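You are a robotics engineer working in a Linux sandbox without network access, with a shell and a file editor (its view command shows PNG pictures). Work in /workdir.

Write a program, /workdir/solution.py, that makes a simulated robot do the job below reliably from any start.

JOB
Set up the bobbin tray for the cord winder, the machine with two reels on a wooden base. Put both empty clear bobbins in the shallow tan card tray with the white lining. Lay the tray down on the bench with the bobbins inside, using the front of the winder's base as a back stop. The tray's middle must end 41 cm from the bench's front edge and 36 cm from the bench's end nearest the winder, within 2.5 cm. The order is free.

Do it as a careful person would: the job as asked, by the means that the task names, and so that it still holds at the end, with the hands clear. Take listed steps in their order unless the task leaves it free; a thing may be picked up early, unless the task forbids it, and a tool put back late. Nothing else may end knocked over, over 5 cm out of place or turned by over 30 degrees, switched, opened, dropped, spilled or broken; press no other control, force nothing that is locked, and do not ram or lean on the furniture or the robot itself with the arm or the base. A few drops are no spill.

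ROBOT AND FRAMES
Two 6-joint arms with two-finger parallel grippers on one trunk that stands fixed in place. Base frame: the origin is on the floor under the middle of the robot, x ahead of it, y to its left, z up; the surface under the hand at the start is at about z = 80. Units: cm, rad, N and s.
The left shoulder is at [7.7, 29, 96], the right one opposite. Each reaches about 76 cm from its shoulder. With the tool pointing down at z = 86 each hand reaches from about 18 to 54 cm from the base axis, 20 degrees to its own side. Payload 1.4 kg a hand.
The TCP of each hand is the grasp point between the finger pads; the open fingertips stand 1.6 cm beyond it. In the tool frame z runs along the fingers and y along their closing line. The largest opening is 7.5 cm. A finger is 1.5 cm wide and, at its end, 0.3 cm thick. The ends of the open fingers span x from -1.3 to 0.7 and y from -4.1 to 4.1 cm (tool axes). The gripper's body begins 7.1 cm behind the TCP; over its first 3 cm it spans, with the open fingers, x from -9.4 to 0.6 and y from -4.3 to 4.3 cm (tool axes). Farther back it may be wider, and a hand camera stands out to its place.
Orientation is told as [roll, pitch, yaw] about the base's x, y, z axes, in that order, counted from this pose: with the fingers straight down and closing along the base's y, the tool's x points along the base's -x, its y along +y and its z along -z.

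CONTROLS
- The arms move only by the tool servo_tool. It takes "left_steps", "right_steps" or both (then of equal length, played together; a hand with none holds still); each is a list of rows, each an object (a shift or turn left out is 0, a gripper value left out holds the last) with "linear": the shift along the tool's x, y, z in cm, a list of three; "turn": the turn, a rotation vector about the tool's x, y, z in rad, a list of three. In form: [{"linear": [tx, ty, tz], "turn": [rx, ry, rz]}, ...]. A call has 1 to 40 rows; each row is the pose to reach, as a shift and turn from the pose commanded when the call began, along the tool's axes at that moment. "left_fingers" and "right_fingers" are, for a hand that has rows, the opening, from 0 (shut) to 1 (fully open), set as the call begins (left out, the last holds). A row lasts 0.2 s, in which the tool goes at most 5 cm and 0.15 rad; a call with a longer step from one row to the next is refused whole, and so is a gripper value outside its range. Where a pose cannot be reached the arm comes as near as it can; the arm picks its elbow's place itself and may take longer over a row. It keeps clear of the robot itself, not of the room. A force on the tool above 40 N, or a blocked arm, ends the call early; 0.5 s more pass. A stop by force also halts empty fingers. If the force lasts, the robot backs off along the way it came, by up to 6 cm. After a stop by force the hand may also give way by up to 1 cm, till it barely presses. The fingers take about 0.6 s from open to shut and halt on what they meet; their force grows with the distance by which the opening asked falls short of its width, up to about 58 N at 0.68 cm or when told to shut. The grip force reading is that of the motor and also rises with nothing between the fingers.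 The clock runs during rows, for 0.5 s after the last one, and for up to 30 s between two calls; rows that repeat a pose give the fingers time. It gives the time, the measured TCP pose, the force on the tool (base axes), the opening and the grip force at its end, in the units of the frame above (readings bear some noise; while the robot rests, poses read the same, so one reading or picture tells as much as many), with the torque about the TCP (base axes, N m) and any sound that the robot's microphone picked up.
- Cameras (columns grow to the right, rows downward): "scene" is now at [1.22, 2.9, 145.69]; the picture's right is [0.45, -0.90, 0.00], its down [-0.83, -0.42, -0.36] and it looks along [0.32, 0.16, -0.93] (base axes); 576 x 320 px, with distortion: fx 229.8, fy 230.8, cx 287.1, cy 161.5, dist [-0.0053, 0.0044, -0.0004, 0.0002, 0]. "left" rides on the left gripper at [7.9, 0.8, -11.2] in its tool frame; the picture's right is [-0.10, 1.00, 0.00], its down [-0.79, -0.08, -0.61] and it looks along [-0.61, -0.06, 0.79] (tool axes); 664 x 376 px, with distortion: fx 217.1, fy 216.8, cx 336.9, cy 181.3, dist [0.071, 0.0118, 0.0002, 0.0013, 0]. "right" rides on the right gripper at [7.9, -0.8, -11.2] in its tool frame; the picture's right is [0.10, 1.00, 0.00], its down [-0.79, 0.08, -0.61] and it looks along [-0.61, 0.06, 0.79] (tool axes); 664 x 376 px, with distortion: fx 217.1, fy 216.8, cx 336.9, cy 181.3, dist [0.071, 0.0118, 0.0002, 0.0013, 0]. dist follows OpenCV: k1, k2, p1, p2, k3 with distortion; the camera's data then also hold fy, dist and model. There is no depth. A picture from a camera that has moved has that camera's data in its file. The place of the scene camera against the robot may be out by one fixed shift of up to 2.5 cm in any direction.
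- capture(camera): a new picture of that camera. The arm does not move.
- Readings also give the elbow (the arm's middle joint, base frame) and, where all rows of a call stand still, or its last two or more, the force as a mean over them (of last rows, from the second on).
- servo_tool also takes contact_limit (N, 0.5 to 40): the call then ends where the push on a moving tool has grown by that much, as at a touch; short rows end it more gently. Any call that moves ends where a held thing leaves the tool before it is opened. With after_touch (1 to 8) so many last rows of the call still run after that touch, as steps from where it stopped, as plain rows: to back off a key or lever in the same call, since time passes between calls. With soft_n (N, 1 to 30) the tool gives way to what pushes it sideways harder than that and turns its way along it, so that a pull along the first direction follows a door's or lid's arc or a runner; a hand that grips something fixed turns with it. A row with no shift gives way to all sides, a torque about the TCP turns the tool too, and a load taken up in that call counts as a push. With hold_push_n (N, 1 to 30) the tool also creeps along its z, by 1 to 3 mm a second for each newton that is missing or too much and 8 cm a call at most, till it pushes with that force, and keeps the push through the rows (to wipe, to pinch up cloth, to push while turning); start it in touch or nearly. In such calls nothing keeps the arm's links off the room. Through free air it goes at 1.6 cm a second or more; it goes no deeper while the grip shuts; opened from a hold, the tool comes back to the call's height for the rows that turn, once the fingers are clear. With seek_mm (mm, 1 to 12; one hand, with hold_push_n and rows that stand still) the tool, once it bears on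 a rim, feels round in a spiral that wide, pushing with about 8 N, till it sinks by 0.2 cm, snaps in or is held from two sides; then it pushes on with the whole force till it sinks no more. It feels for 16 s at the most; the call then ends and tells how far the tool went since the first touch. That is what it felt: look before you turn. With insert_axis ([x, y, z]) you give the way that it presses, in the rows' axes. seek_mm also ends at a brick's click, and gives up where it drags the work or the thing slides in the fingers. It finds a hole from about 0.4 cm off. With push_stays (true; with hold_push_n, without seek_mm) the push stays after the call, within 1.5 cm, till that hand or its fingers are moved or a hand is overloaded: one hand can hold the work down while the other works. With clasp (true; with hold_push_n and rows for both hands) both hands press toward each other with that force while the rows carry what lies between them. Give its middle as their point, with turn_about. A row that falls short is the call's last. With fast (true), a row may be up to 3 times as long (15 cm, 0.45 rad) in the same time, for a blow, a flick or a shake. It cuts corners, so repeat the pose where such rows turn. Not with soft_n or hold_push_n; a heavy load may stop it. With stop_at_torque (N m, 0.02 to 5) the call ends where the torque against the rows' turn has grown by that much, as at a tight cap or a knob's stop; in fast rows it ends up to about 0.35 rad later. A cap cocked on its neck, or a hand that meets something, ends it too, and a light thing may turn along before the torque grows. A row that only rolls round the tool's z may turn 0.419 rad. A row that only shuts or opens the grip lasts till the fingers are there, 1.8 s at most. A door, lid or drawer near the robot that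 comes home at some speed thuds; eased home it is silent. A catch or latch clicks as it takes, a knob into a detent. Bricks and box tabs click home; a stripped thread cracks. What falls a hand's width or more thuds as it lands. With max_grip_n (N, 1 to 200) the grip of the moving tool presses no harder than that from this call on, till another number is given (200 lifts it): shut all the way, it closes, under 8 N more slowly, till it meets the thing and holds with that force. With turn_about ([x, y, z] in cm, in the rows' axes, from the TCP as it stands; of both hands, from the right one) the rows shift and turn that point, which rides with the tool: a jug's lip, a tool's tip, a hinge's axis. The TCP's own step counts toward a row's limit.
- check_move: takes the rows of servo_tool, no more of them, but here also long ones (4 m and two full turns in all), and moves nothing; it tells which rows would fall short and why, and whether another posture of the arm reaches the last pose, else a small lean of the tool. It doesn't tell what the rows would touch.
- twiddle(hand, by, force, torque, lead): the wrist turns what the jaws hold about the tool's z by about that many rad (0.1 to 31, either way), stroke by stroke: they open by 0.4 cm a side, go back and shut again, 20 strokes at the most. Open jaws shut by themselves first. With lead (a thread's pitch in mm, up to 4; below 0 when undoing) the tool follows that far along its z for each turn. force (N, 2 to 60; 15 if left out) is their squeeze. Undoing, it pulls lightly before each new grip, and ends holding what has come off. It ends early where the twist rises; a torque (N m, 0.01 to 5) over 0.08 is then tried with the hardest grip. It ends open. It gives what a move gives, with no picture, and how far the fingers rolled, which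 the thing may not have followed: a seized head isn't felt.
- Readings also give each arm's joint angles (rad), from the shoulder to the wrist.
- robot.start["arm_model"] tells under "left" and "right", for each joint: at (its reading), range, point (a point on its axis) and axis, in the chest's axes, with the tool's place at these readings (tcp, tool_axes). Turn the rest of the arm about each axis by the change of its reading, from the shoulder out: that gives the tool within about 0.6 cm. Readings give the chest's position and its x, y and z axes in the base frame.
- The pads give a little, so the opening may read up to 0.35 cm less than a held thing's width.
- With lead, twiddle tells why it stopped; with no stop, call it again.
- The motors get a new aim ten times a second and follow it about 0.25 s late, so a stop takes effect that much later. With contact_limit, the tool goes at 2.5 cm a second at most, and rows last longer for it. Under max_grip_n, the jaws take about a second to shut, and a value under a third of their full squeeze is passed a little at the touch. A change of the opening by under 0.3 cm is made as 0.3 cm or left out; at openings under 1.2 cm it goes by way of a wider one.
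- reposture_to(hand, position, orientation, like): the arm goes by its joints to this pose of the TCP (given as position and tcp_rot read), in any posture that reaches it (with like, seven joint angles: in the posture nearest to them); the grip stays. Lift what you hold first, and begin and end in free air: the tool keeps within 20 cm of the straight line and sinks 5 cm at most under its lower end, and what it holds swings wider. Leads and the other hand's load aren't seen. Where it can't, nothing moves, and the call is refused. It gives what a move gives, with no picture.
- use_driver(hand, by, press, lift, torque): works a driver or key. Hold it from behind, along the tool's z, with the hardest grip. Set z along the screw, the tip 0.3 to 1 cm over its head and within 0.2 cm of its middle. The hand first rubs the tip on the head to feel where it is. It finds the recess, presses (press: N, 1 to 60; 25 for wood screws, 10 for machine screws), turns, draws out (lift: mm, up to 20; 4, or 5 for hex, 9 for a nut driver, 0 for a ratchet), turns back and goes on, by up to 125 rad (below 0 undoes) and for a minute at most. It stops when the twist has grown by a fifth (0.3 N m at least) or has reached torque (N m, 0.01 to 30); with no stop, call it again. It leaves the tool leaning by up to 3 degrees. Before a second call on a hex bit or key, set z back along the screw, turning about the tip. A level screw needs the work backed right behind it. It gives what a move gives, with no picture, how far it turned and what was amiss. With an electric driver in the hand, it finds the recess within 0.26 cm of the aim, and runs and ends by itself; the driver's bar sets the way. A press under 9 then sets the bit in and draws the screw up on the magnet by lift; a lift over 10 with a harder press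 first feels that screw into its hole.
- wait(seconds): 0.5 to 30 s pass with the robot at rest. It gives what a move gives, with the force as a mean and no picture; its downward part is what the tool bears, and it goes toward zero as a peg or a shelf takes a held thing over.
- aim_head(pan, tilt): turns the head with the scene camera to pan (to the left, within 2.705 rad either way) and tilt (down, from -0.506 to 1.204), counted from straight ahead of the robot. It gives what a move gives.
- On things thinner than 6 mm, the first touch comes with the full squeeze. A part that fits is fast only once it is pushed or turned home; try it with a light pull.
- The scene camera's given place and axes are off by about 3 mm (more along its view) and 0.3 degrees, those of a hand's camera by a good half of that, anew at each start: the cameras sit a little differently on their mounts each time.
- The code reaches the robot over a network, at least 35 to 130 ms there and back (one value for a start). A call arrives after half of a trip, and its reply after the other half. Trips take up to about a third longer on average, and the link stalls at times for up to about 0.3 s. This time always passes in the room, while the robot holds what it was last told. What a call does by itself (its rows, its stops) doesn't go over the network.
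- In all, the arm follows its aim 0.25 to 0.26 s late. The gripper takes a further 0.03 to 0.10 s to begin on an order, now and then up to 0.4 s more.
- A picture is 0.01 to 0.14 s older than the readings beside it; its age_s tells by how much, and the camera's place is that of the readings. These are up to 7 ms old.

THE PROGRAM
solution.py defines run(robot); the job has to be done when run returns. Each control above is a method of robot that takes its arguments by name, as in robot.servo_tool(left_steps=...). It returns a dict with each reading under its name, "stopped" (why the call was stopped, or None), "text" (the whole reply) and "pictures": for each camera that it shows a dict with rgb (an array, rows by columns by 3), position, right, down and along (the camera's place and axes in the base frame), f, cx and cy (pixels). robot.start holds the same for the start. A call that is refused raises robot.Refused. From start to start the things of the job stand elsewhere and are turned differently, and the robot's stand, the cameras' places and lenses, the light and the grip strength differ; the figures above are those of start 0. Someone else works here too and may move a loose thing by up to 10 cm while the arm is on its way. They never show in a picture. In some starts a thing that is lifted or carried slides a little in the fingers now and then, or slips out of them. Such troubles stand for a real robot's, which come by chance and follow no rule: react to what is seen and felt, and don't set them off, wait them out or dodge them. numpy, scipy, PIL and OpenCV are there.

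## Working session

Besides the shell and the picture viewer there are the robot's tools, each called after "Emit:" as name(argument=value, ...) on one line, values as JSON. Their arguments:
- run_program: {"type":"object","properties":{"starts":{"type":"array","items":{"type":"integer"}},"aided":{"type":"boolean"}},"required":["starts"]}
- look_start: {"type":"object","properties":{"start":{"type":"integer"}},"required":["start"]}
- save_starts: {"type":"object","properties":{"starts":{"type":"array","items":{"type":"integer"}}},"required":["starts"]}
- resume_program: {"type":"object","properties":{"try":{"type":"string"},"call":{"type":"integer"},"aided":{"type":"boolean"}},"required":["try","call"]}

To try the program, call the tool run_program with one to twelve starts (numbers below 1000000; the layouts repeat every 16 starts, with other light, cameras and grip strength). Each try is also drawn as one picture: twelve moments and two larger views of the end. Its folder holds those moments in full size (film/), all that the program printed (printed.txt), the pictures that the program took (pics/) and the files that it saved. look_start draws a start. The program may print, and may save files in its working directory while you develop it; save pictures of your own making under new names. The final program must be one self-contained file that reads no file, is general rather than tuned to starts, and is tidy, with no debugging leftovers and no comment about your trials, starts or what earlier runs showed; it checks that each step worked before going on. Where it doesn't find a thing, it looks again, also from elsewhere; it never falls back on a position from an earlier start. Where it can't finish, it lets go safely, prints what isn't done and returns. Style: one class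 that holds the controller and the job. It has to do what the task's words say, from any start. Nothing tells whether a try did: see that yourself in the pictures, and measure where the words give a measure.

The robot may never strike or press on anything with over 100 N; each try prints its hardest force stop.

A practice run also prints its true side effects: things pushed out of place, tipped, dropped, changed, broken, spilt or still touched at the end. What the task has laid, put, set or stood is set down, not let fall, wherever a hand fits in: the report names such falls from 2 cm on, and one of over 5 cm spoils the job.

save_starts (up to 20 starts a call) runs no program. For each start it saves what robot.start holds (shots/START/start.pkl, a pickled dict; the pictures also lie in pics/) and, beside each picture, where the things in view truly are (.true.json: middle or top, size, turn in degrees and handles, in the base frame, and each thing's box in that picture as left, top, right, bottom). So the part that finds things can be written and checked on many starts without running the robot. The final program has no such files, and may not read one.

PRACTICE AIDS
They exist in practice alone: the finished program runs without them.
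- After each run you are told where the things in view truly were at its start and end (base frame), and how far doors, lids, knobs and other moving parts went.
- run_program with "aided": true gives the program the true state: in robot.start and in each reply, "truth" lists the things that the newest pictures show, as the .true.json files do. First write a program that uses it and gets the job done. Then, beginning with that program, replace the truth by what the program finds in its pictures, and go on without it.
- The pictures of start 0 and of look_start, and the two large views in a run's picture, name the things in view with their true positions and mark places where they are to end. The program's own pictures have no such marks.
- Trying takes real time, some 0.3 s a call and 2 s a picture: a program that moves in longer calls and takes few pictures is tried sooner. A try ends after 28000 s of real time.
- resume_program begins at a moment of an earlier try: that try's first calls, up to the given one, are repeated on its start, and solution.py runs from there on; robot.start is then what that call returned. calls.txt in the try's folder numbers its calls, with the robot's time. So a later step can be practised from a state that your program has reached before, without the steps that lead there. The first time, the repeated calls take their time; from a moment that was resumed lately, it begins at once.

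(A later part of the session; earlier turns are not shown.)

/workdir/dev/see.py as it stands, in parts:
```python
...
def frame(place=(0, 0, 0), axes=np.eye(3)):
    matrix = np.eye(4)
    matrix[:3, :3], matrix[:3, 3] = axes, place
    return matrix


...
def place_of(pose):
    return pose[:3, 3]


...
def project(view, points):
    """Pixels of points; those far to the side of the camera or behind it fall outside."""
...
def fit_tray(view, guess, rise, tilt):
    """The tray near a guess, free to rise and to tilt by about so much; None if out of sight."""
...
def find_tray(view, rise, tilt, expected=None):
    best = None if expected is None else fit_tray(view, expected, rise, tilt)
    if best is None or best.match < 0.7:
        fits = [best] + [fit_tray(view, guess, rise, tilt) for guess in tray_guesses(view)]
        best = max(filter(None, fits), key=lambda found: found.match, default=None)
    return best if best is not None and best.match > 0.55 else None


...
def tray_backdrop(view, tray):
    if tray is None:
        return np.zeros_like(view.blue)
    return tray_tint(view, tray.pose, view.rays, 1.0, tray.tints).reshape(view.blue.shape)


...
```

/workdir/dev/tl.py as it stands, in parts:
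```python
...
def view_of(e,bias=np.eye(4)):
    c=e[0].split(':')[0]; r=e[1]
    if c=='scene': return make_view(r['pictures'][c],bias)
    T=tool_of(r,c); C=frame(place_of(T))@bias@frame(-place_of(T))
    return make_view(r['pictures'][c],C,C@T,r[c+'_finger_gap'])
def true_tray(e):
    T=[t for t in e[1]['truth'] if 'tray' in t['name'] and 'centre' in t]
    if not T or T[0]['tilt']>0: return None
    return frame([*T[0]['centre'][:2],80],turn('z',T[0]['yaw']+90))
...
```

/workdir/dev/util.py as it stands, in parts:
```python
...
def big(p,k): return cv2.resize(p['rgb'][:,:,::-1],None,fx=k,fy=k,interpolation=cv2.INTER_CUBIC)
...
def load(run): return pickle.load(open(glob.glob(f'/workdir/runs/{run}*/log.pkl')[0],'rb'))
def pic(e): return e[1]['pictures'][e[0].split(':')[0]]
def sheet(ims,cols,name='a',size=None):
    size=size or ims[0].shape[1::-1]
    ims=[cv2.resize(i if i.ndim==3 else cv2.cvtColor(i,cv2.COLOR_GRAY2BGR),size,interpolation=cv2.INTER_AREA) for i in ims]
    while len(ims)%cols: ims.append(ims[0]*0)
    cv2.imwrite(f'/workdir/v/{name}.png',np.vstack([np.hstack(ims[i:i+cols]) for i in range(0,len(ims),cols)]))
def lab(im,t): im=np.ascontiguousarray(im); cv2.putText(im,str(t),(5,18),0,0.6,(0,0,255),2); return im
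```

```bash
cd /workdir; ls; ls runs dev; cat dev/see.py
```

```text
dev
pics
runs
shots
solution.py
start0
v
dev:
base.py
kin.py
see.py
see0.py
t1.py
t2.py
tl.py
util.py

runs:
002_start0
003_start0
004_start1
004_start2
004_start5
004_start6
004_start8
004_start9
"""Puts both empty bobbins into the card tray and lays the tray against the winder's base.

Things are found by fitting their rendered shapes to the blue-yellow tint of a picture, which
shading does not change. All places are kept in the scene camera's frame; a look at the tray tells
each hand how its readings differ from that frame. Units: cm, N, and degrees unless said otherwise.
"""
from types import SimpleNamespace

import cv2
import numpy as np
from scipy.ndimage import map_coordinates, maximum_filter
from scipy.spatial.transform import Rotation
from scipy.special import expit

# The job and its things.
BENCH_Z = 80.0
FROM_FRONT, FROM_END, TOLERANCE = 41.0, 36.0, 2.5
TRAY_HALF, TRAY_HEIGHT, CARD = np.array([5.25, 8.65]), 3.75, 0.25
BOBBIN_LENGTH, FLANGE_RADIUS, FLANGE_THICKNESS, CORE_RADIUS = 4.4, 1.45, 0.5, 0.75

# Blue tint of each surface over that of the bench, and how far a pixel may differ from it.
LINING_TINT, INNER_WALL_TINT, OUTER_WALL_TINT = 0.22, -0.17, -0.13
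FLANGE_TINT, CORE_SHARE, TINT_NOISE = 0.22, 0.35, 0.04

# The robot. A finger's corners are in tool axes, with y counted from its pad.
SIDE = {"left": 1, "right": -1}
POINTING_DOWN = np.diag([-1.0, 1.0, -1.0])
FULL_GAP = 7.5
FINGER = np.array([[x, y, z] for z, xs, thickness in ((1.7, (-1.0, 1.0), 0.4),
                                                       (-6.6, (-6.5, 1.0), 2.8))
                   for x in xs for y in (0.0, thickness)])
GRIPPER_TOP_ROW = 250

UP = np.array([0.0, 0.0, 1.0])
CELL = 0.4
PLAN_X, PLAN_Y = np.arange(8.0, 95.0, CELL), np.arange(-65.0, 65.0, CELL)
PLAN = np.dstack(np.meshgrid(PLAN_X, PLAN_Y, indexing="ij"))


# ---------------------------------------------------------------------------------- geometry

def frame(place=(0, 0, 0), axes=np.eye(3)):
    matrix = np.eye(4)
    matrix[:3, :3], matrix[:3, 3] = axes, place
    return matrix


def turn(axes, *angles):
    return Rotation.from_euler(axes, np.squeeze(angles), degrees=True).as_matrix()


def pointing(pitch, yaw):
    """Tool axes with the fingers raised forward from straight down, then turned to the left."""
    return turn("yz", -pitch, yaw) @ POINTING_DOWN


def place_of(pose):
    return pose[:3, 3]


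def yaw_of(pose):
    return np.degrees(np.arctan2(-pose[0, 1], pose[1, 1]))


def shifted(pose, by):
    return frame(by) @ pose


def carry_over(pose, points):
    return np.asarray(points) @ pose[:3, :3].T + pose[:3, 3]


def wrapped(angle, period=360):
    return (angle + period / 2) % period - period / 2


def rectangle(half, z):
    return np.c_[np.array([[-1, -1], [1, -1], [1, 1], [-1, 1]]) * half, np.full(4, z)]


def finger_corners(gap, side):
    return (FINGER + [0, gap / 2, 0]) * [1, side, 1]


# ---------------------------------------------------------------------------------- pictures

def make_view(picture, correction, tool=None, gap=0.0):
    """A picture with each pixel's ray, its tints over the bench's, and the gripper masked out."""
    u, _, vt = np.linalg.svd(np.array([picture[key] for key in ("right", "down", "along")]).T)
    view = SimpleNamespace(
        camera=correction @ frame(picture["position"], u @ vt), focal=picture["f"],
        dist=np.array(picture["dist"], float),
        lens=np.array([[picture["f"], 0, picture["cx"]], [0, picture["fy"], picture["cy"]],
                       [0, 0, 1]]))
    height, width = picture["rgb"].shape[:2]
    pixels = np.dstack(np.meshgrid(np.arange(width), np.arange(height))).astype(np.float32)
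    flat = cv2.undistortPointsIter(pixels.reshape(-1, 1, 2), view.lens, view.dist, None, None,
                                   (cv2.TERM_CRITERIA_COUNT, 15, 0)).reshape(height, width, 2)
    rays = np.dstack([flat, np.ones((height, width))]) @ view.camera[:3, :3].T
    view.rays = rays / np.linalg.norm(rays, axis=2, keepdims=True)

    clear = np.ones((height, width), np.uint8)
    if tool is not None:
        clear[GRIPPER_TOP_ROW:] = 0
        for side in (1, -1):
            outline = project(view, carry_over(tool, finger_corners(gap, side)))
            cv2.fillConvexPoly(clear, cv2.convexHull(outline.astype(np.int32)), 0)
    view.clear = cv2.erode(clear, np.ones((7, 7), np.uint8)) > 0

    logs = np.log(picture["rgb"].astype(np.float32) + 4)
    ground = ground_of(view, BENCH_Z)
    ahead = view.clear & (np.abs(ground[..., :2] - [48, -5]) < [20, 35]).all(axis=2)
    sample = ahead if ahead.sum() > 500 else view.clear
    view.blue = over_commonest(logs[..., 2] - logs[..., :2].mean(axis=2), sample)
    view.red = over_commonest(logs[..., 0] - logs[..., 1], sample)
    view.light = logs.mean(axis=2) - np.median(logs.mean(axis=2)[sample])
    blue, red, light = (cv2.GaussianBlur(a, (0, 0), 1.2) for a in (view.blue, view.red, view.light))
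    view.bare = view.clear & (np.abs(blue) < 0.07) & (np.abs(red) < 0.07) & (light > -1.0)
    view.usable = view.clear & (np.abs(red + 0.3 * blue) < 0.1) & (np.abs(blue) < 0.45)
    return view


def over_commonest(image, where):
    values = cv2.blur(image, (5, 5))[where]
    counts, edges = np.histogram(values, np.arange(-1.5, 1.5, 0.02))
    peak = edges[np.convolve(counts, np.ones(3), "same").argmax()] + 0.01
    return image - np.float32(np.median(values[np.abs(values - peak) < 0.05]))


def project(view, points):
    """Pixels of points; those far to the side of the camera or behind it fall outside."""
    local = carry_over(np.linalg.inv(view.camera), points)
    depth = np.maximum(local[..., 2], 0.4 * np.linalg.norm(local[..., :2], axis=-1) + 1e-6)
    x, y = local[..., 0] / depth, local[..., 1] / depth
    k1, k2, p1, p2, k3 = view.dist
    r2 = x * x + y * y
    gain = 1 + r2 * (k1 + r2 * (k2 + r2 * k3))
    bent = np.stack([x * gain + 2 * p1 * x * y + p2 * (r2 + 2 * x * x),
                     y * gain + 2 * p2 * x * y + p1 * (r2 + 2 * y * y)], axis=-1)
    return bent * np.diag(view.lens)[:2] + view.lens[:2, 2]


def ground_of(view, z):
    """Where each pixel's ray meets the level z."""
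    origin = place_of(view.camera)
    return origin + view.rays * ((z - origin[2]) / np.minimum(view.rays[..., 2:], -1e-3))


def read_at(view, image, points, outside=0.0):
    pixels = project(view, points)
    return map_coordinates(image.astype(np.float32), [pixels[..., 1], pixels[..., 0]], order=1,
                           cval=outside)


def from_above(view, image, z):
    """The image as it would lie on the level z, on the grid PLAN."""
    return read_at(view, image, np.dstack([PLAN, np.full(PLAN.shape[:2], z)]))


def blur_within(image, mask, sigma):
    weight = mask.astype(np.float32)
    return (cv2.GaussianBlur(image.astype(np.float32) * weight, (0, 0), sigma)
            / np.maximum(cv2.GaussianBlur(weight, (0, 0), sigma), 1e-3))


def peaks_of(image, above, apart):
    """Row and column of each local maximum over a level, the highest first."""
    found = np.argwhere((image == maximum_filter(image, apart)) & (image > above))
    return found[np.argsort(-image[tuple(found.T)])]


def fit(model, seen, values, prior, spread, step, rounds):
    """Robust Gauss-Newton fit of model(values) to the seen tints, held to a prior by spread."""
    for _ in range(rounds):
        drawn = model(values)
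        error = seen - drawn
        slopes = np.array([(model(values + d) - drawn) / d.sum() for d in np.diag(step)])
        weighted = slopes / (TINT_NOISE ** 2 + error ** 2) * min(1.0, 150 / len(seen))
        change = np.linalg.solve(weighted @ slopes.T + np.diag(spread ** -2.0),
                                 weighted @ error + (prior - values) / spread ** 2)
        values = values + change
        if (np.abs(change) < 0.3 * step).all():
            break
    return values


# ---------------------------------------------------------------------------------- the tray

def tray_depths(view, tray, rays):
    """How many pixels each ray lies inside the tray's outline, its mouth and its seen lining."""
    def depth_in_hull(corners, pairs):
        sights = carry_over(tray, corners) - place_of(view.camera)
        normals = np.cross(sights[pairs[0]], sights[pairs[1]])
        normals /= np.linalg.norm(normals, axis=1, keepdims=True) + 1e-12
        normals *= np.sign(normals @ sights.mean(axis=0))[:, None]
        bounding = normals[(normals @ sights.T).min(axis=1) > -1e-6]
        return view.focal * np.minimum.reduce([rays @ n for n in bounding] or [rays[..., 0] - 9])

    box = np.vstack([rectangle(TRAY_HALF, 0), rectangle(TRAY_HALF, TRAY_HEIGHT)])
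    mouth = depth_in_hull(rectangle(TRAY_HALF - CARD, TRAY_HEIGHT), np.triu_indices(4, 1))
    floor = depth_in_hull(rectangle(TRAY_HALF - CARD, CARD), np.triu_indices(4, 1))
    return depth_in_hull(box, np.triu_indices(8, 1)), mouth, np.minimum(mouth, floor)


def tray_tint(view, tray, rays, blur, tints):
    outline, mouth, lining = (expit(d / (0.6 * blur)) for d in tray_depths(view, tray, rays))
    return tints @ np.array([lining, mouth - lining, outline - mouth]).reshape(3, -1)


def fit_tray(view, guess, rise, tilt):
    """The tray near a guess, free to rise and to tilt by about so much; None if out of sight."""
    def pose(values):
        return frame(place_of(guess) + values[:3], turn("xyz", *values[3:6]) @ guess[:3, :3])

    values = prior = np.r_[np.zeros(6), LINING_TINT, INNER_WALL_TINT, OUTER_WALL_TINT]
    spread = np.array([5, 5, rise, tilt, tilt, 20, 0.03, 0.03, 0.03])
    step = np.array([0.03, 0.03, 0.03, 0.15, 0.15, 0.15, 0.01, 0.01, 0.01])
    scale = view.focal / np.linalg.norm(place_of(guess) - place_of(view.camera))
    for blur in np.maximum(np.array([0.9, 0.5, 0.25, 0.1]) * scale, 0.7):
        depths = np.array(tray_depths(view, pose(values), view.rays))
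        band = np.flatnonzero(view.usable & (np.abs(depths).min(axis=0) < 2.5 * blur + 1.5)
                              & (depths[0] > -2.5 * blur - 1.5))
        if len(band) < 150:
            return None
        band = band[::1 + len(band) // 2500]
        rays = view.rays.reshape(-1, 3)[band]
        seen = blur_within(view.blue, view.usable, blur).ravel()[band]

        def model(v):
            return tray_tint(view, pose(v), rays, np.hypot(blur, 0.9), v[6:])
        values = fit(model, seen, values, prior, spread, step, 10)
    match = 1 - np.abs(seen - model(values)).sum() / np.abs(seen - np.median(seen)).sum()
    return SimpleNamespace(pose=pose(values), tints=values[6:], match=match)


def tray_guesses(view):
    """A pose for each white patch of about the lining's size with card around it."""
    middle = BENCH_Z + TRAY_HEIGHT / 2
    tint = from_above(view, blur_within(view.blue, view.usable, 0.8) * view.usable, middle)
    count, labels = cv2.connectedComponents((tint > LINING_TINT / 2).astype(np.uint8))
    for label in range(1, count):
        patch = labels == label
        if not 25 < patch.sum() * CELL ** 2 < 200:
            continue
        around = (cv2.dilate(patch.astype(np.uint8), np.ones((9, 9), np.uint8)) > 0) & ~patch
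        if (tint[around] < OUTER_WALL_TINT / 2).mean() > 0.12:
            centre, sides, angle = cv2.minAreaRect(PLAN[patch].astype(np.float32))
            yaw = wrapped(angle + (90 if sides[0] > sides[1] else 0), 180)
            yield frame([*centre, BENCH_Z], turn("z", yaw))


def find_tray(view, rise, tilt, expected=None):
    best = None if expected is None else fit_tray(view, expected, rise, tilt)
    if best is None or best.match < 0.7:
        fits = [best] + [fit_tray(view, guess, rise, tilt) for guess in tray_guesses(view)]
        best = max(filter(None, fits), key=lambda found: found.match, default=None)
    return best if best is not None and best.match > 0.55 else None


# ---------------------------------------------------------------------------------- the bobbins

def bobbin_pose(place, yaw, lying):
    """The bobbin's own frame, with z along its axis; a lying one's axis is y turned by yaw."""
    return frame(place, turn("xz", 90 * lying, yaw))


def draw_bobbin(view, pose, corner, shape, blur):
    """How much of each pixel of a window the bobbin covers; the clear core counts for less."""
    fine = int(np.clip(160 // max(shape), 2, 6))
    angles = np.linspace(0, 2 * np.pi, 20, endpoint=False)
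    ends = np.array([1, 1, -1, -1]) * BOBBIN_LENGTH / 2 - np.array([0, 1, -1, 0]) * FLANGE_THICKNESS
    circles = np.array([[np.c_[r * np.cos(angles), r * np.sin(angles), np.full(20, z)]
                         for z in ends] for r in (FLANGE_RADIUS, CORE_RADIUS)])
    rims, bores = ((project(view, carry_over(pose, circles)) - corner + 0.5) * fine - 0.5) * 16

    def filled(points):
        image = np.zeros(np.array(shape) * fine, np.uint8)
        hull = cv2.convexHull(points.reshape(-1, 2).round().astype(np.int32))
        return cv2.fillConvexPoly(image, hull, 255, cv2.LINE_8, 4)

    cover = filled(bores) & int(255 * CORE_SHARE)
    for a, b in ((0, 1), (2, 3)):
        cover |= filled(rims[[a, b]]) & ~(filled(bores[a]) & filled(bores[b]))
    cover = cv2.resize(cover.astype(np.float32) / 255, shape[::-1], interpolation=cv2.INTER_AREA)
    return cv2.GaussianBlur(cover, (0, 0), blur)


def fit_bobbin(view, backdrop, place, yaw, lying, rise):
    """A standing or lying bobbin near a place, and how much of the tint there it explains."""
    height = FLANGE_RADIUS if lying else BOBBIN_LENGTH / 2
    values = prior = np.array([place[0], place[1], BENCH_Z + height, yaw, FLANGE_TINT])
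    scale = view.focal / np.linalg.norm(values[:3] - place_of(view.camera))
    around = project(view, values[:3] + np.vstack([rectangle(3.6, -height), rectangle(3.6, height)]))
    corner = np.maximum(around.min(axis=0), 0).astype(int)
    window = np.s_[corner[1]:max(0, int(around[:, 1].max())),
                   corner[0]:max(0, int(around[:, 0].max()))]
    usable, behind = view.usable[window], backdrop[window]
    if usable.sum() < 60:
        return None

    def cover(v, blur):
        return draw_bobbin(view, bobbin_pose(v[:3], v[3], lying), corner, usable.shape, blur)

    spread = np.array([3, 3, rise, 60 if lying else 0.01, 0.05])
    step = np.array([0.4 / scale, 0.4 / scale, 0.4 / scale, 3, 0.01])
    for blur in np.maximum(np.array([0.6, 0.25, 0.08]) * scale, 0.6):
        near = usable & (cover(values, blur + 0.2 * scale) > 0.03)
        if near.sum() < 40:
            return None
        seen = blur_within(view.blue[window] - behind, usable, blur)[near]

        def model(v):
            return cover(v, np.hypot(blur, 0.8))[near] * (v[4] - 0.5 * behind[near])
        values = fit(model, seen, values, prior, spread, step, 8)
    covered = cover(values, 0.6)
    if covered[usable].sum() < 0.6 * covered.sum() or not 0.12 < values[4] < 0.36:
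        return None
    match = 1 - ((seen - model(values)) ** 2).sum() / (seen ** 2).sum()
    return SimpleNamespace(place=values[:3], yaw=values[3], lying=lying, match=match, tint=values[4])


def tray_backdrop(view, tray):
    if tray is None:
        return np.zeros_like(view.blue)
    return tray_tint(view, tray.pose, view.rays, 1.0, tray.tints).reshape(view.blue.shape)


def find_bobbins(view, tray, rise, near=None, within=np.inf):
    """The bobbins on the bench, the likeliest first."""
    backdrop = tray_backdrop(view, tray)
    extra = np.maximum(view.blue - backdrop, 0) * view.usable * (backdrop < LINING_TINT / 2)
    layers = sum(from_above(view, extra, BENCH_Z + z) for z in (0.3, 2.0, 4.0)) / 3
    other = from_above(view, view.usable & ~view.bare & (np.abs(backdrop) < 0.01), BENCH_Z + 2)
    found = []
    for cell in peaks_of(cv2.GaussianBlur(layers, (0, 0), 1.1 / CELL), 0.045, 7):
        place = PLAN[tuple(cell)]
        distance = np.linalg.norm(PLAN - place, axis=2)
        if (near is not None and np.linalg.norm(place - near[:2]) > within
                or other[(distance > 4) & (distance < 5.5)].mean() > 0.4):
            continue
        fits = [fit_bobbin(view, backdrop, place, 0, False, rise)]
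        if fits[0] is None or fits[0].match < 0.92:
            fits += [fit_bobbin(view, backdrop, place, yaw, True, rise) for yaw in (0, 45, 90, 135)]
        found += sorted(filter(None, fits), key=lambda bobbin: -bobbin.match)[:1]
    bobbins = []
    for bobbin in sorted(found, key=lambda bobbin: -bobbin.match):
        if bobbin.match > 0.5 and all(np.linalg.norm(bobbin.place - b.place) > 2.5 for b in bobbins):
            bobbins.append(bobbin)
    return bobbins
```

```bash
cd /workdir; cat solution.py; echo ------; cat dev/util.py dev/tl.py dev/t2.py
```

```text
import numpy as np, pickle, time
from scipy.spatial.transform import Rotation as Rot
from scipy.optimize import least_squares
np.set_printoptions(precision=2,suppress=True,linewidth=160)
DOWN=np.diag([-1.,1,-1])
def rot(p=0,y=0,r=0): return Rot.from_euler('xyz',[r,-p,y],degrees=True).as_matrix()@DOWN
def fk(m,q):
    R=np.eye(3); t=np.zeros(3)
    for a,p,ax,qq in zip(m['at'],m['point'],m['axis'],q):
        ax=np.array(ax); p=np.array(p)
        if np.linalg.norm(ax)<0.5: continue
        Ri=Rot.from_rotvec(ax/np.linalg.norm(ax)*(qq-a)).as_matrix()
        t=R@(p-Ri@p)+t; R=R@Ri
    return R@np.array(m['tool_axes']).T, R@np.array(m['tcp'])+t+[0,0,96]
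def ik(m,R,t,q0=None):
    idx=[0,1,3,4,5,6]; rg=np.array(m['range'])[idx]
    def full(x):
        q=np.zeros(7); q[idx]=x; return q
    def f(x):
        Rr,tt=fk(m,full(x)); return np.r_[tt-t,20*Rot.from_matrix(Rr@R.T).as_rotvec()]
    x0=np.clip(np.array(m['at'] if q0 is None else q0)[idx],rg[:,0]+1e-3,rg[:,1]-1e-3)
    r=least_squares(f,x0,bounds=(rg[:,0],rg[:,1]))
    return full(r.x),np.linalg.norm(r.fun)
class Base:
    def __init__(s,robot):
        s.r=robot; s.last=robot.start; s.log=[]; s.M=robot.start['arm_model']; s.moves=[]
        s.cmd={h:s.pose(h) for h in('left','right')}
        s.log.append(('start',robot.start))
    def pose(s,h): return Rot.from_euler('xyz',s.last[h+'_tcp_rot']).as_matrix()@DOWN, np.array(s.last[h+'_position'])
    def move(s,goals,speed=3.,hold=0,**kw):
        n=1
        for h,(R,t) in goals.items():
            R0,t0=s.cmd[h]
            n=max(n,np.linalg.norm(t-t0)/speed,Rot.from_matrix(R0.T@R).magnitude()/0.09)
        n=int(np.ceil(n))+1
        u=np.r_[np.arange(1,n+1)/n,np.ones(hold)]; u=u*u*(3-2*u)
        for h,(R,t) in goals.items():
            R0,t0=s.cmd[h]; d=R0.T@(t-t0); w=Rot.from_matrix(R0.T@R).as_rotvec()
            kw[h+'_steps']=[{'linear':(d*a).tolist(),'turn':(w*a).tolist()} for a in u]
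        s.last=s.r.servo_tool(**kw)
        extra=[l for l in s.last['text'].split('\n') if not l.startswith(('time','left_','right_','chest','head')) and 'joints allow' not in l]
        for h,(R,t) in goals.items():
            s.cmd[h]=(R,np.array(t,float)); Rm,tm=s.pose(h)
            s.moves.append((h,R,t,{k:v for k,v in s.last.items() if k not in('pictures','truth')}))
            print(f"t={s.last['time_s']:.1f}",h,tm,'lag',tm-t,np.degrees(Rot.from_matrix(Rm@R.T).as_rotvec()).round(1),'F',s.last[h+'_contact_force'],'gap',s.last[h+'_finger_gap'],s.last[h+'_finger_force'],s.last['stopped'] or '',extra or '')
            if s.last['stopped'] or 'out of reach' in s.last['text']: s.cmd[h]=(Rm,tm)
        return s.last
    def go(s,h,t,R=None,fine=0,**kw):
        t=np.array(t,float); R=s.cmd[h][0] if R is None else R
        s.move({h:(R,t)},**kw)
        for i in range(fine):
            Rm,tm=s.pose(h)
            if np.abs(t-tm).max()<0.15: break
            s.move({h:(R,s.cmd[h][1]+t-tm)})
    def by(s,h,d,**kw): s.move({h:(s.cmd[h][0],s.cmd[h][1]+d)},**kw)
    def grip(s,h,g,**kw): s.move({h:s.cmd[h]},hold=3,**{h+'_fingers':g/7.5},**kw)
    def snap(s,c,tag=''):
        r=s.r.capture(camera=c); s.log.append((c+':'+tag,{**s.last,**r})); s.T=r.get('truth',[]); return r
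    def find(s,w): return [t for t in s.T if w in t['name'] and 'centre' in t]
    def save(s): pickle.dump(s.log,open('log.pkl','wb')); pickle.dump((s.M,s.moves),open('moves.pkl','wb'))
    def reach(s,h,t):
        sg=1 if h=='left' else -1
        yaw=np.degrees(np.arctan2(t[1]-30*sg,t[0]-6))
        for p in range(15,51,5):
            q,e=ik(s.M[h],rot(p,yaw),np.array(t)+[0,0,6])
            if e<0.05 and q[3]>0.8: break
        return p,yaw
def run(robot):
    b=Base(robot)
    try: job(b,robot)
    finally: b.save()
def job(b,robot):
    park={'left':(rot(20,15),np.array([27,38,102.])),'right':(rot(20,-15),np.array([27,-38,102.]))}
    b.move(park)
    b.last=robot.aim_head(pan=0,tilt=1.0)
    b.snap('scene','first')
    tray=np.array(b.find('tray')[0]['centre']); bench=b.find('bench')[0]['centre']
    goal=np.array([bench[0]-45.8+41,bench[1]+100-36,80])
    for t in sorted(b.find('bobbin'),key=lambda t:-t['centre'][1]):
        c=np.array(t['centre']); h='left' if c[1]>tray[1] else 'right'; sg=1 if h=='left' else -1
        for k in range(3):
            p,yaw=b.reach(h,c); R=rot(p,yaw); print('bobbin',h,c,p,yaw)
            b.go(h,c+[0,0,16]-R[:,2]*[4,4,0],R); b.snap(h,'high')
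            b.go(h,c+[0,0,7],R,fine=2); b.snap(h,'hover')
            c2=min((np.array(t['centre']) for t in b.find('bobbin')),key=lambda x:np.linalg.norm(x-c))
            if np.linalg.norm(c2-c)<0.5: break
            c=c2
        b.go(h,c+[0,0,1.4],R,fine=3,speed=1.5); b.snap(h,'at')
        b.grip(h,0,max_grip_n=15); b.snap(h,'held'); print([ (t['centre'],t['tilt']) for t in b.find('bobbin')])
        zg=b.pose(h)[1][2]
        b.by(h,[0,0,6],speed=1.5); b.snap(h,'lifted'); print([ (t['centre'],t['tilt']) for t in b.find('bobbin')])
        tray=np.array(b.find('tray')[0]['centre'])
        spot=tray+[0,sg*3,0]; R=rot(p,yaw*0.5)
        b.go(h,[spot[0],spot[1],zg+6],R,fine=2); b.snap(h,'over'); b.snap('scene','over');print([ (t['centre'],t['tilt']) for t in b.find('bobbin')])
        b.go(h,[spot[0],spot[1],zg+0.2],R,fine=2,speed=1); b.snap(h,'down'); print([ (t['centre'],t['tilt']) for t in b.find('bobbin')])
        b.grip(h,4.5); b.by(h,[0,0,9],speed=1.5); b.snap(h,'left'); print([ (t['centre'],t['tilt']) for t in b.find('bobbin')])
        b.move({h:park[h]},**{h+'_fingers':1})
    b.snap('scene','filled')
    tray=np.array(b.find('tray')[0]['centre']); h='left'; R=rot(44); off=np.array([-2,8.5,0.9])
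    b.go(h,tray+[-4,3,12],rot(15)); b.snap(h,'traylook'); b.go(h,tray+off+[-6,0,9],R); b.snap(h,'trayhigh')
    b.go(h,tray+off+[0,0,5],R,fine=2,left_fingers=0.5); b.snap(h,'trayhover')
    tray=np.array(b.find('tray')[0]['centre'])
    b.go(h,tray+off,R,fine=3,speed=1); b.snap(h,'trayat')
    b.grip(h,0,max_grip_n=30); b.snap(h,'trayheld'); print(b.find('tray'),[ (t['centre'],t['tilt']) for t in b.find('bobbin')])
    b.by(h,[0,0,3.5],speed=1); b.snap(h,'traylifted'); print([(t['centre'],t['yaw'],t['tilt']) for t in b.find('tray')])
    if b.last[h+'_finger_gap']<0.1: print('LOST'); return
    g=goal+off+[0,0,1.9]
    b.go(h,g+[-2,0,3],R,speed=1.5); b.snap(h,'trayover'); b.snap('scene','trayover'); print([(t['centre'],t['yaw'],t['tilt']) for t in b.find('tray')],[ (t['centre'],t['tilt']) for t in b.find('bobbin')])
    b.go(h,g+[-1,0,-0.3],R,speed=1); b.snap(h,'traydown'); print([(t['centre'],t['yaw'],t['tilt']) for t in b.find('tray')])
    for i in range(5):
        b.by(h,[0.8,0,0]); b.snap(h,'push'); print([(t['centre'],t['yaw'],t['tilt']) for t in b.find('tray')])
    b.grip(h,3); b.by(h,[-2,0,8],speed=1.5); b.snap(h,'after')
    b.move({h:park[h]}); b.snap('scene','end')
------
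import pickle,cv2,numpy as np,json,glob,os
from scipy.spatial.transform import Rotation as Rot
def cam_of(p):
    R=np.array([p['right'],p['down'],p['along']],float).T
    u,s,vt=np.linalg.svd(R); R=u@vt
    return R,np.array(p['position'],float)
def proj(p,X,R=None,t=None):
    if R is None: R,t=cam_of(p)
    c=(np.asarray(X,float).reshape(-1,3)-t)@R
    x,y=c[:,0]/c[:,2],c[:,1]/c[:,2]
    k1,k2,p1,p2,k3=p['dist']; r2=x*x+y*y
    g=1+k1*r2+k2*r2**2+k3*r2**3
    xd=x*g+2*p1*x*y+p2*(r2+2*x*x); yd=y*g+p1*(r2+2*y*y)+2*p2*x*y
    return np.c_[p['f']*xd+p['cx'],p['fy']*yd+p['cy']]
def truth(s):
    out={}
    for c in ['scene','left','right']:
        for t in json.load(open(f'/workdir/shots/{s}/pics/000_{c}.true.json'))['things']:
            if 'size' in t and 'centre' in t: out[(t['name'],tuple(t['centre']))]=t
    return list(out.values())
def box_edges(t):
    c=np.array(t['centre']); s=np.array(t['size'])/2; R=Rot.from_euler('z',t['yaw'],degrees=True).as_matrix()
    P=np.array([[a,b,d] for d in(-1,1) for a,b in((-1,-1),(1,-1),(1,1),(-1,1))])*s@R.T+c
    E=[(i,(i+1)%4) for i in range(4)]+[(4+i,4+(i+1)%4) for i in range(4)]+[(i,i+4) for i in range(4)]
    return [(P[a],P[b]) for a,b in E]
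def draw(im,p,segs,k,col,R=None,t=None):
    if R is None: R,t=cam_of(p)
    for a,b in segs:
        X=np.linspace(a,b,40); c=(X-t)@R
        X=X[(c[:,2]>1)&(np.hypot(c[:,0],c[:,1])<2.2*c[:,2])]
        if len(X)<2: continue
        u=(proj(p,X,R,t)+0.5)*k-0.5
        cv2.polylines(im,[(u*16).astype(np.int32)],False,col,1,cv2.LINE_AA,4)
def big(p,k): return cv2.resize(p['rgb'][:,:,::-1],None,fx=k,fy=k,interpolation=cv2.INTER_CUBIC)
def start(s): return pickle.load(open(f'/workdir/shots/{s}/start.pkl','rb'))
def load(run): return pickle.load(open(glob.glob(f'/workdir/runs/{run}*/log.pkl')[0],'rb'))
def pic(e): return e[1]['pictures'][e[0].split(':')[0]]
def sheet(ims,cols,name='a',size=None):
    size=size or ims[0].shape[1::-1]
    ims=[cv2.resize(i if i.ndim==3 else cv2.cvtColor(i,cv2.COLOR_GRAY2BGR),size,interpolation=cv2.INTER_AREA) for i in ims]
    while len(ims)%cols: ims.append(ims[0]*0)
    cv2.imwrite(f'/workdir/v/{name}.png',np.vstack([np.hstack(ims[i:i+cols]) for i in range(0,len(ims),cols)]))
def lab(im,t): im=np.ascontiguousarray(im); cv2.putText(im,str(t),(5,18),0,0.6,(0,0,255),2); return im
from util import load,pic,sheet,lab,big,glob,pickle
from see import *
import sys,time
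np.set_printoptions(precision=2,suppress=True,linewidth=170)
def tool_of(r,h): return frame(r[h+'_position'],Rotation.from_euler('xyz',r[h+'_tcp_rot']).as_matrix()@POINTING_DOWN)
def view_of(e,bias=np.eye(4)):
    c=e[0].split(':')[0]; r=e[1]
    if c=='scene': return make_view(r['pictures'][c],bias)
    T=tool_of(r,c); C=frame(place_of(T))@bias@frame(-place_of(T))
    return make_view(r['pictures'][c],C,C@T,r[c+'_finger_gap'])
def true_tray(e):
    T=[t for t in e[1]['truth'] if 'tray' in t['name'] and 'centre' in t]
    if not T or T[0]['tilt']>0: return None
    return frame([*T[0]['centre'][:2],80],turn('z',T[0]['yaw']+90))
def true_bobs(e): return [t for t in e[1]['truth'] if 'bobbin' in t['name']]
RUNS=['003','004_start1','004_start2','004_start5','004_start6','004_start8','004_start9']
from tl import *
for run in RUNS:
    L=load(run); print(run); fix=np.eye(4)
    for e in L[1:]:
        if e[0] not in('scene:first','scene:filled','scene:end'): continue
        t0=time.time(); v=view_of(e,fix); T=true_tray(e); first=e[0]=='scene:first'
        tr=find_tray(v,1.5 if first else 0.02,0.2 if first else 0.05)
        if tr is None: print(e[0],'none'); continue
        print(f'{e[0]:13s}',place_of(tr.pose)-place_of(T),round(yaw_of(tr.pose)-yaw_of(T),1),tr.tints,round(tr.match,2),round(time.time()-t0,1),end=' ')
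        if first:
            fix=frame(place_of(T)-place_of(tr.pose)); v=view_of(e,fix); tr.pose=fix@tr.pose; t0=time.time()
            B=find_bobbins(v,tr,0.05); print(round(time.time()-t0,1),end='')
            for b in B:
                d=min((b.place-t['centre'] for t in true_bobs(e)),key=np.linalg.norm)
                print('\n     ',d if np.linalg.norm(d)<3 else b.place.round(0),b.lying,round(b.match,2),round(b.tint,2),end='')
        print()
```

```bash
cd /workdir/dev; cat > t3.py <<'E'
from tl import *
ims=[]
for run in ['003','004_start2','004_start5']:
    L=load(run)
    for e in L[1:]:
        if e[0] in('scene:first','scene:end'):
            ims.append(lab(big(pic(e),1.5),run+e[0]))
sheet(ims,2,'a')
E
python t3.py
```

```text
(no output)
```

View /workdir/v/a.png

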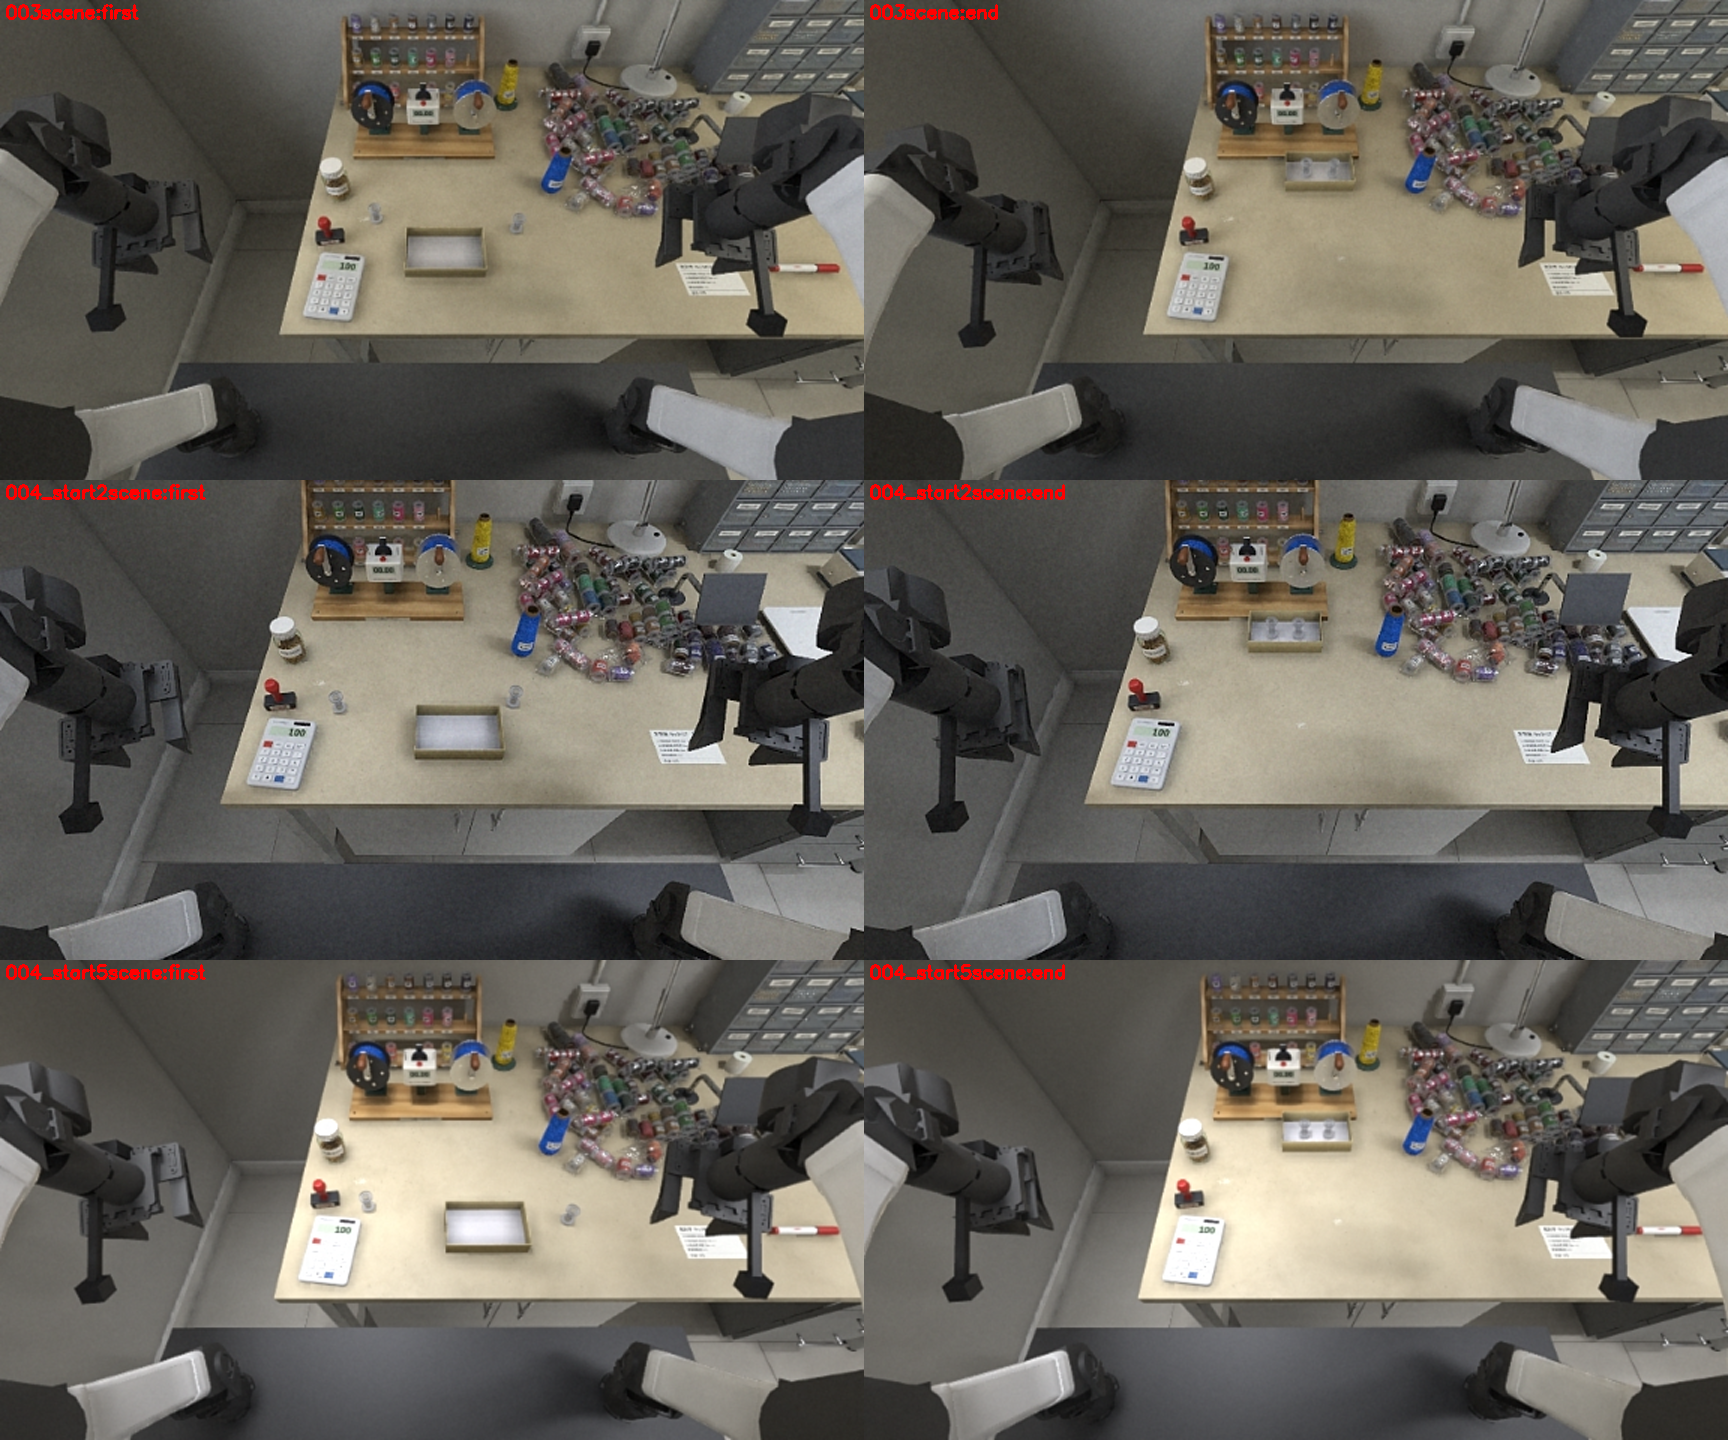

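```bash
cd /workdir/dev; cat > t3.py <<'E'
from tl import *
ims=[]
def g(a,lo,hi): return np.clip((a-lo)/(hi-lo)*255,0,255).astype(np.uint8)
for run in ['003','004_start2','004_start5','004_start6']:
    L=load(run); fix=np.eye(4)
    for e in L[1:]:
        if e[0] not in('scene:first','scene:end'): continue
        v=view_of(e,fix); T=true_tray(e); first=e[0]=='scene:first'
        if first:
            tr=find_tray(v,1.5,0.2); fix=frame(place_of(T)-place_of(tr.pose)); v=view_of(e,fix)
        tr=fit_tray(v,T,0.02,0.05); print(run,e[0],place_of(tr.pose)-place_of(T),tr.match,tr.tints)
        u=project(v,place_of(T)+[0,0,2]).astype(int); w=np.s_[u[1]-24:u[1]+24,u[0]-36:u[0]+36]
        bd=tray_backdrop(v,tr)
        for im in (pic(e)['rgb'][w][:,:,::-1],g(v.blue[w],-.35,.35),g(bd[w],-.35,.35),g(v.red[w],-.2,.2),g(v.usable[w]*1.,0,1),g(v.light[w],-.8,.3)):
            ims.append(cv2.resize(np.ascontiguousarray(im),None,fx=4,fy=4,interpolation=cv2.INTER_NEAREST))
sheet(ims,6,'a')
E
python t3.py
```

```text
003 scene:first [-0.01 -0.    0.  ] 0.7577935945416068 [ 0.2  -0.13 -0.16]
003 scene:end [-0.03 -0.04  0.  ] 0.43176347530115045 [ 0.21 -0.15 -0.16]
004_start2 scene:first [-0.01  0.    0.  ] 0.7650218503515601 [ 0.21 -0.15 -0.23]
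004_start2 scene:end [ 0.09 -0.01  0.  ] 0.48718452652181243 [ 0.22 -0.16 -0.21]
004_start5 scene:first [-0.01  0.   -0.  ] 0.7134573577678227 [ 0.21 -0.13 -0.2 ]
004_start5 scene:end [0.27 0.08 0.  ] 0.5004322489469402 [ 0.22 -0.15 -0.2 ]
004_start6 scene:first [-0.01 -0.    0.  ] 0.7634332779623574 [ 0.22 -0.13 -0.18]
004_start6 scene:end [-0.08  0.03  0.  ] 0.4574699437835178 [ 0.21 -0.16 -0.19]
```

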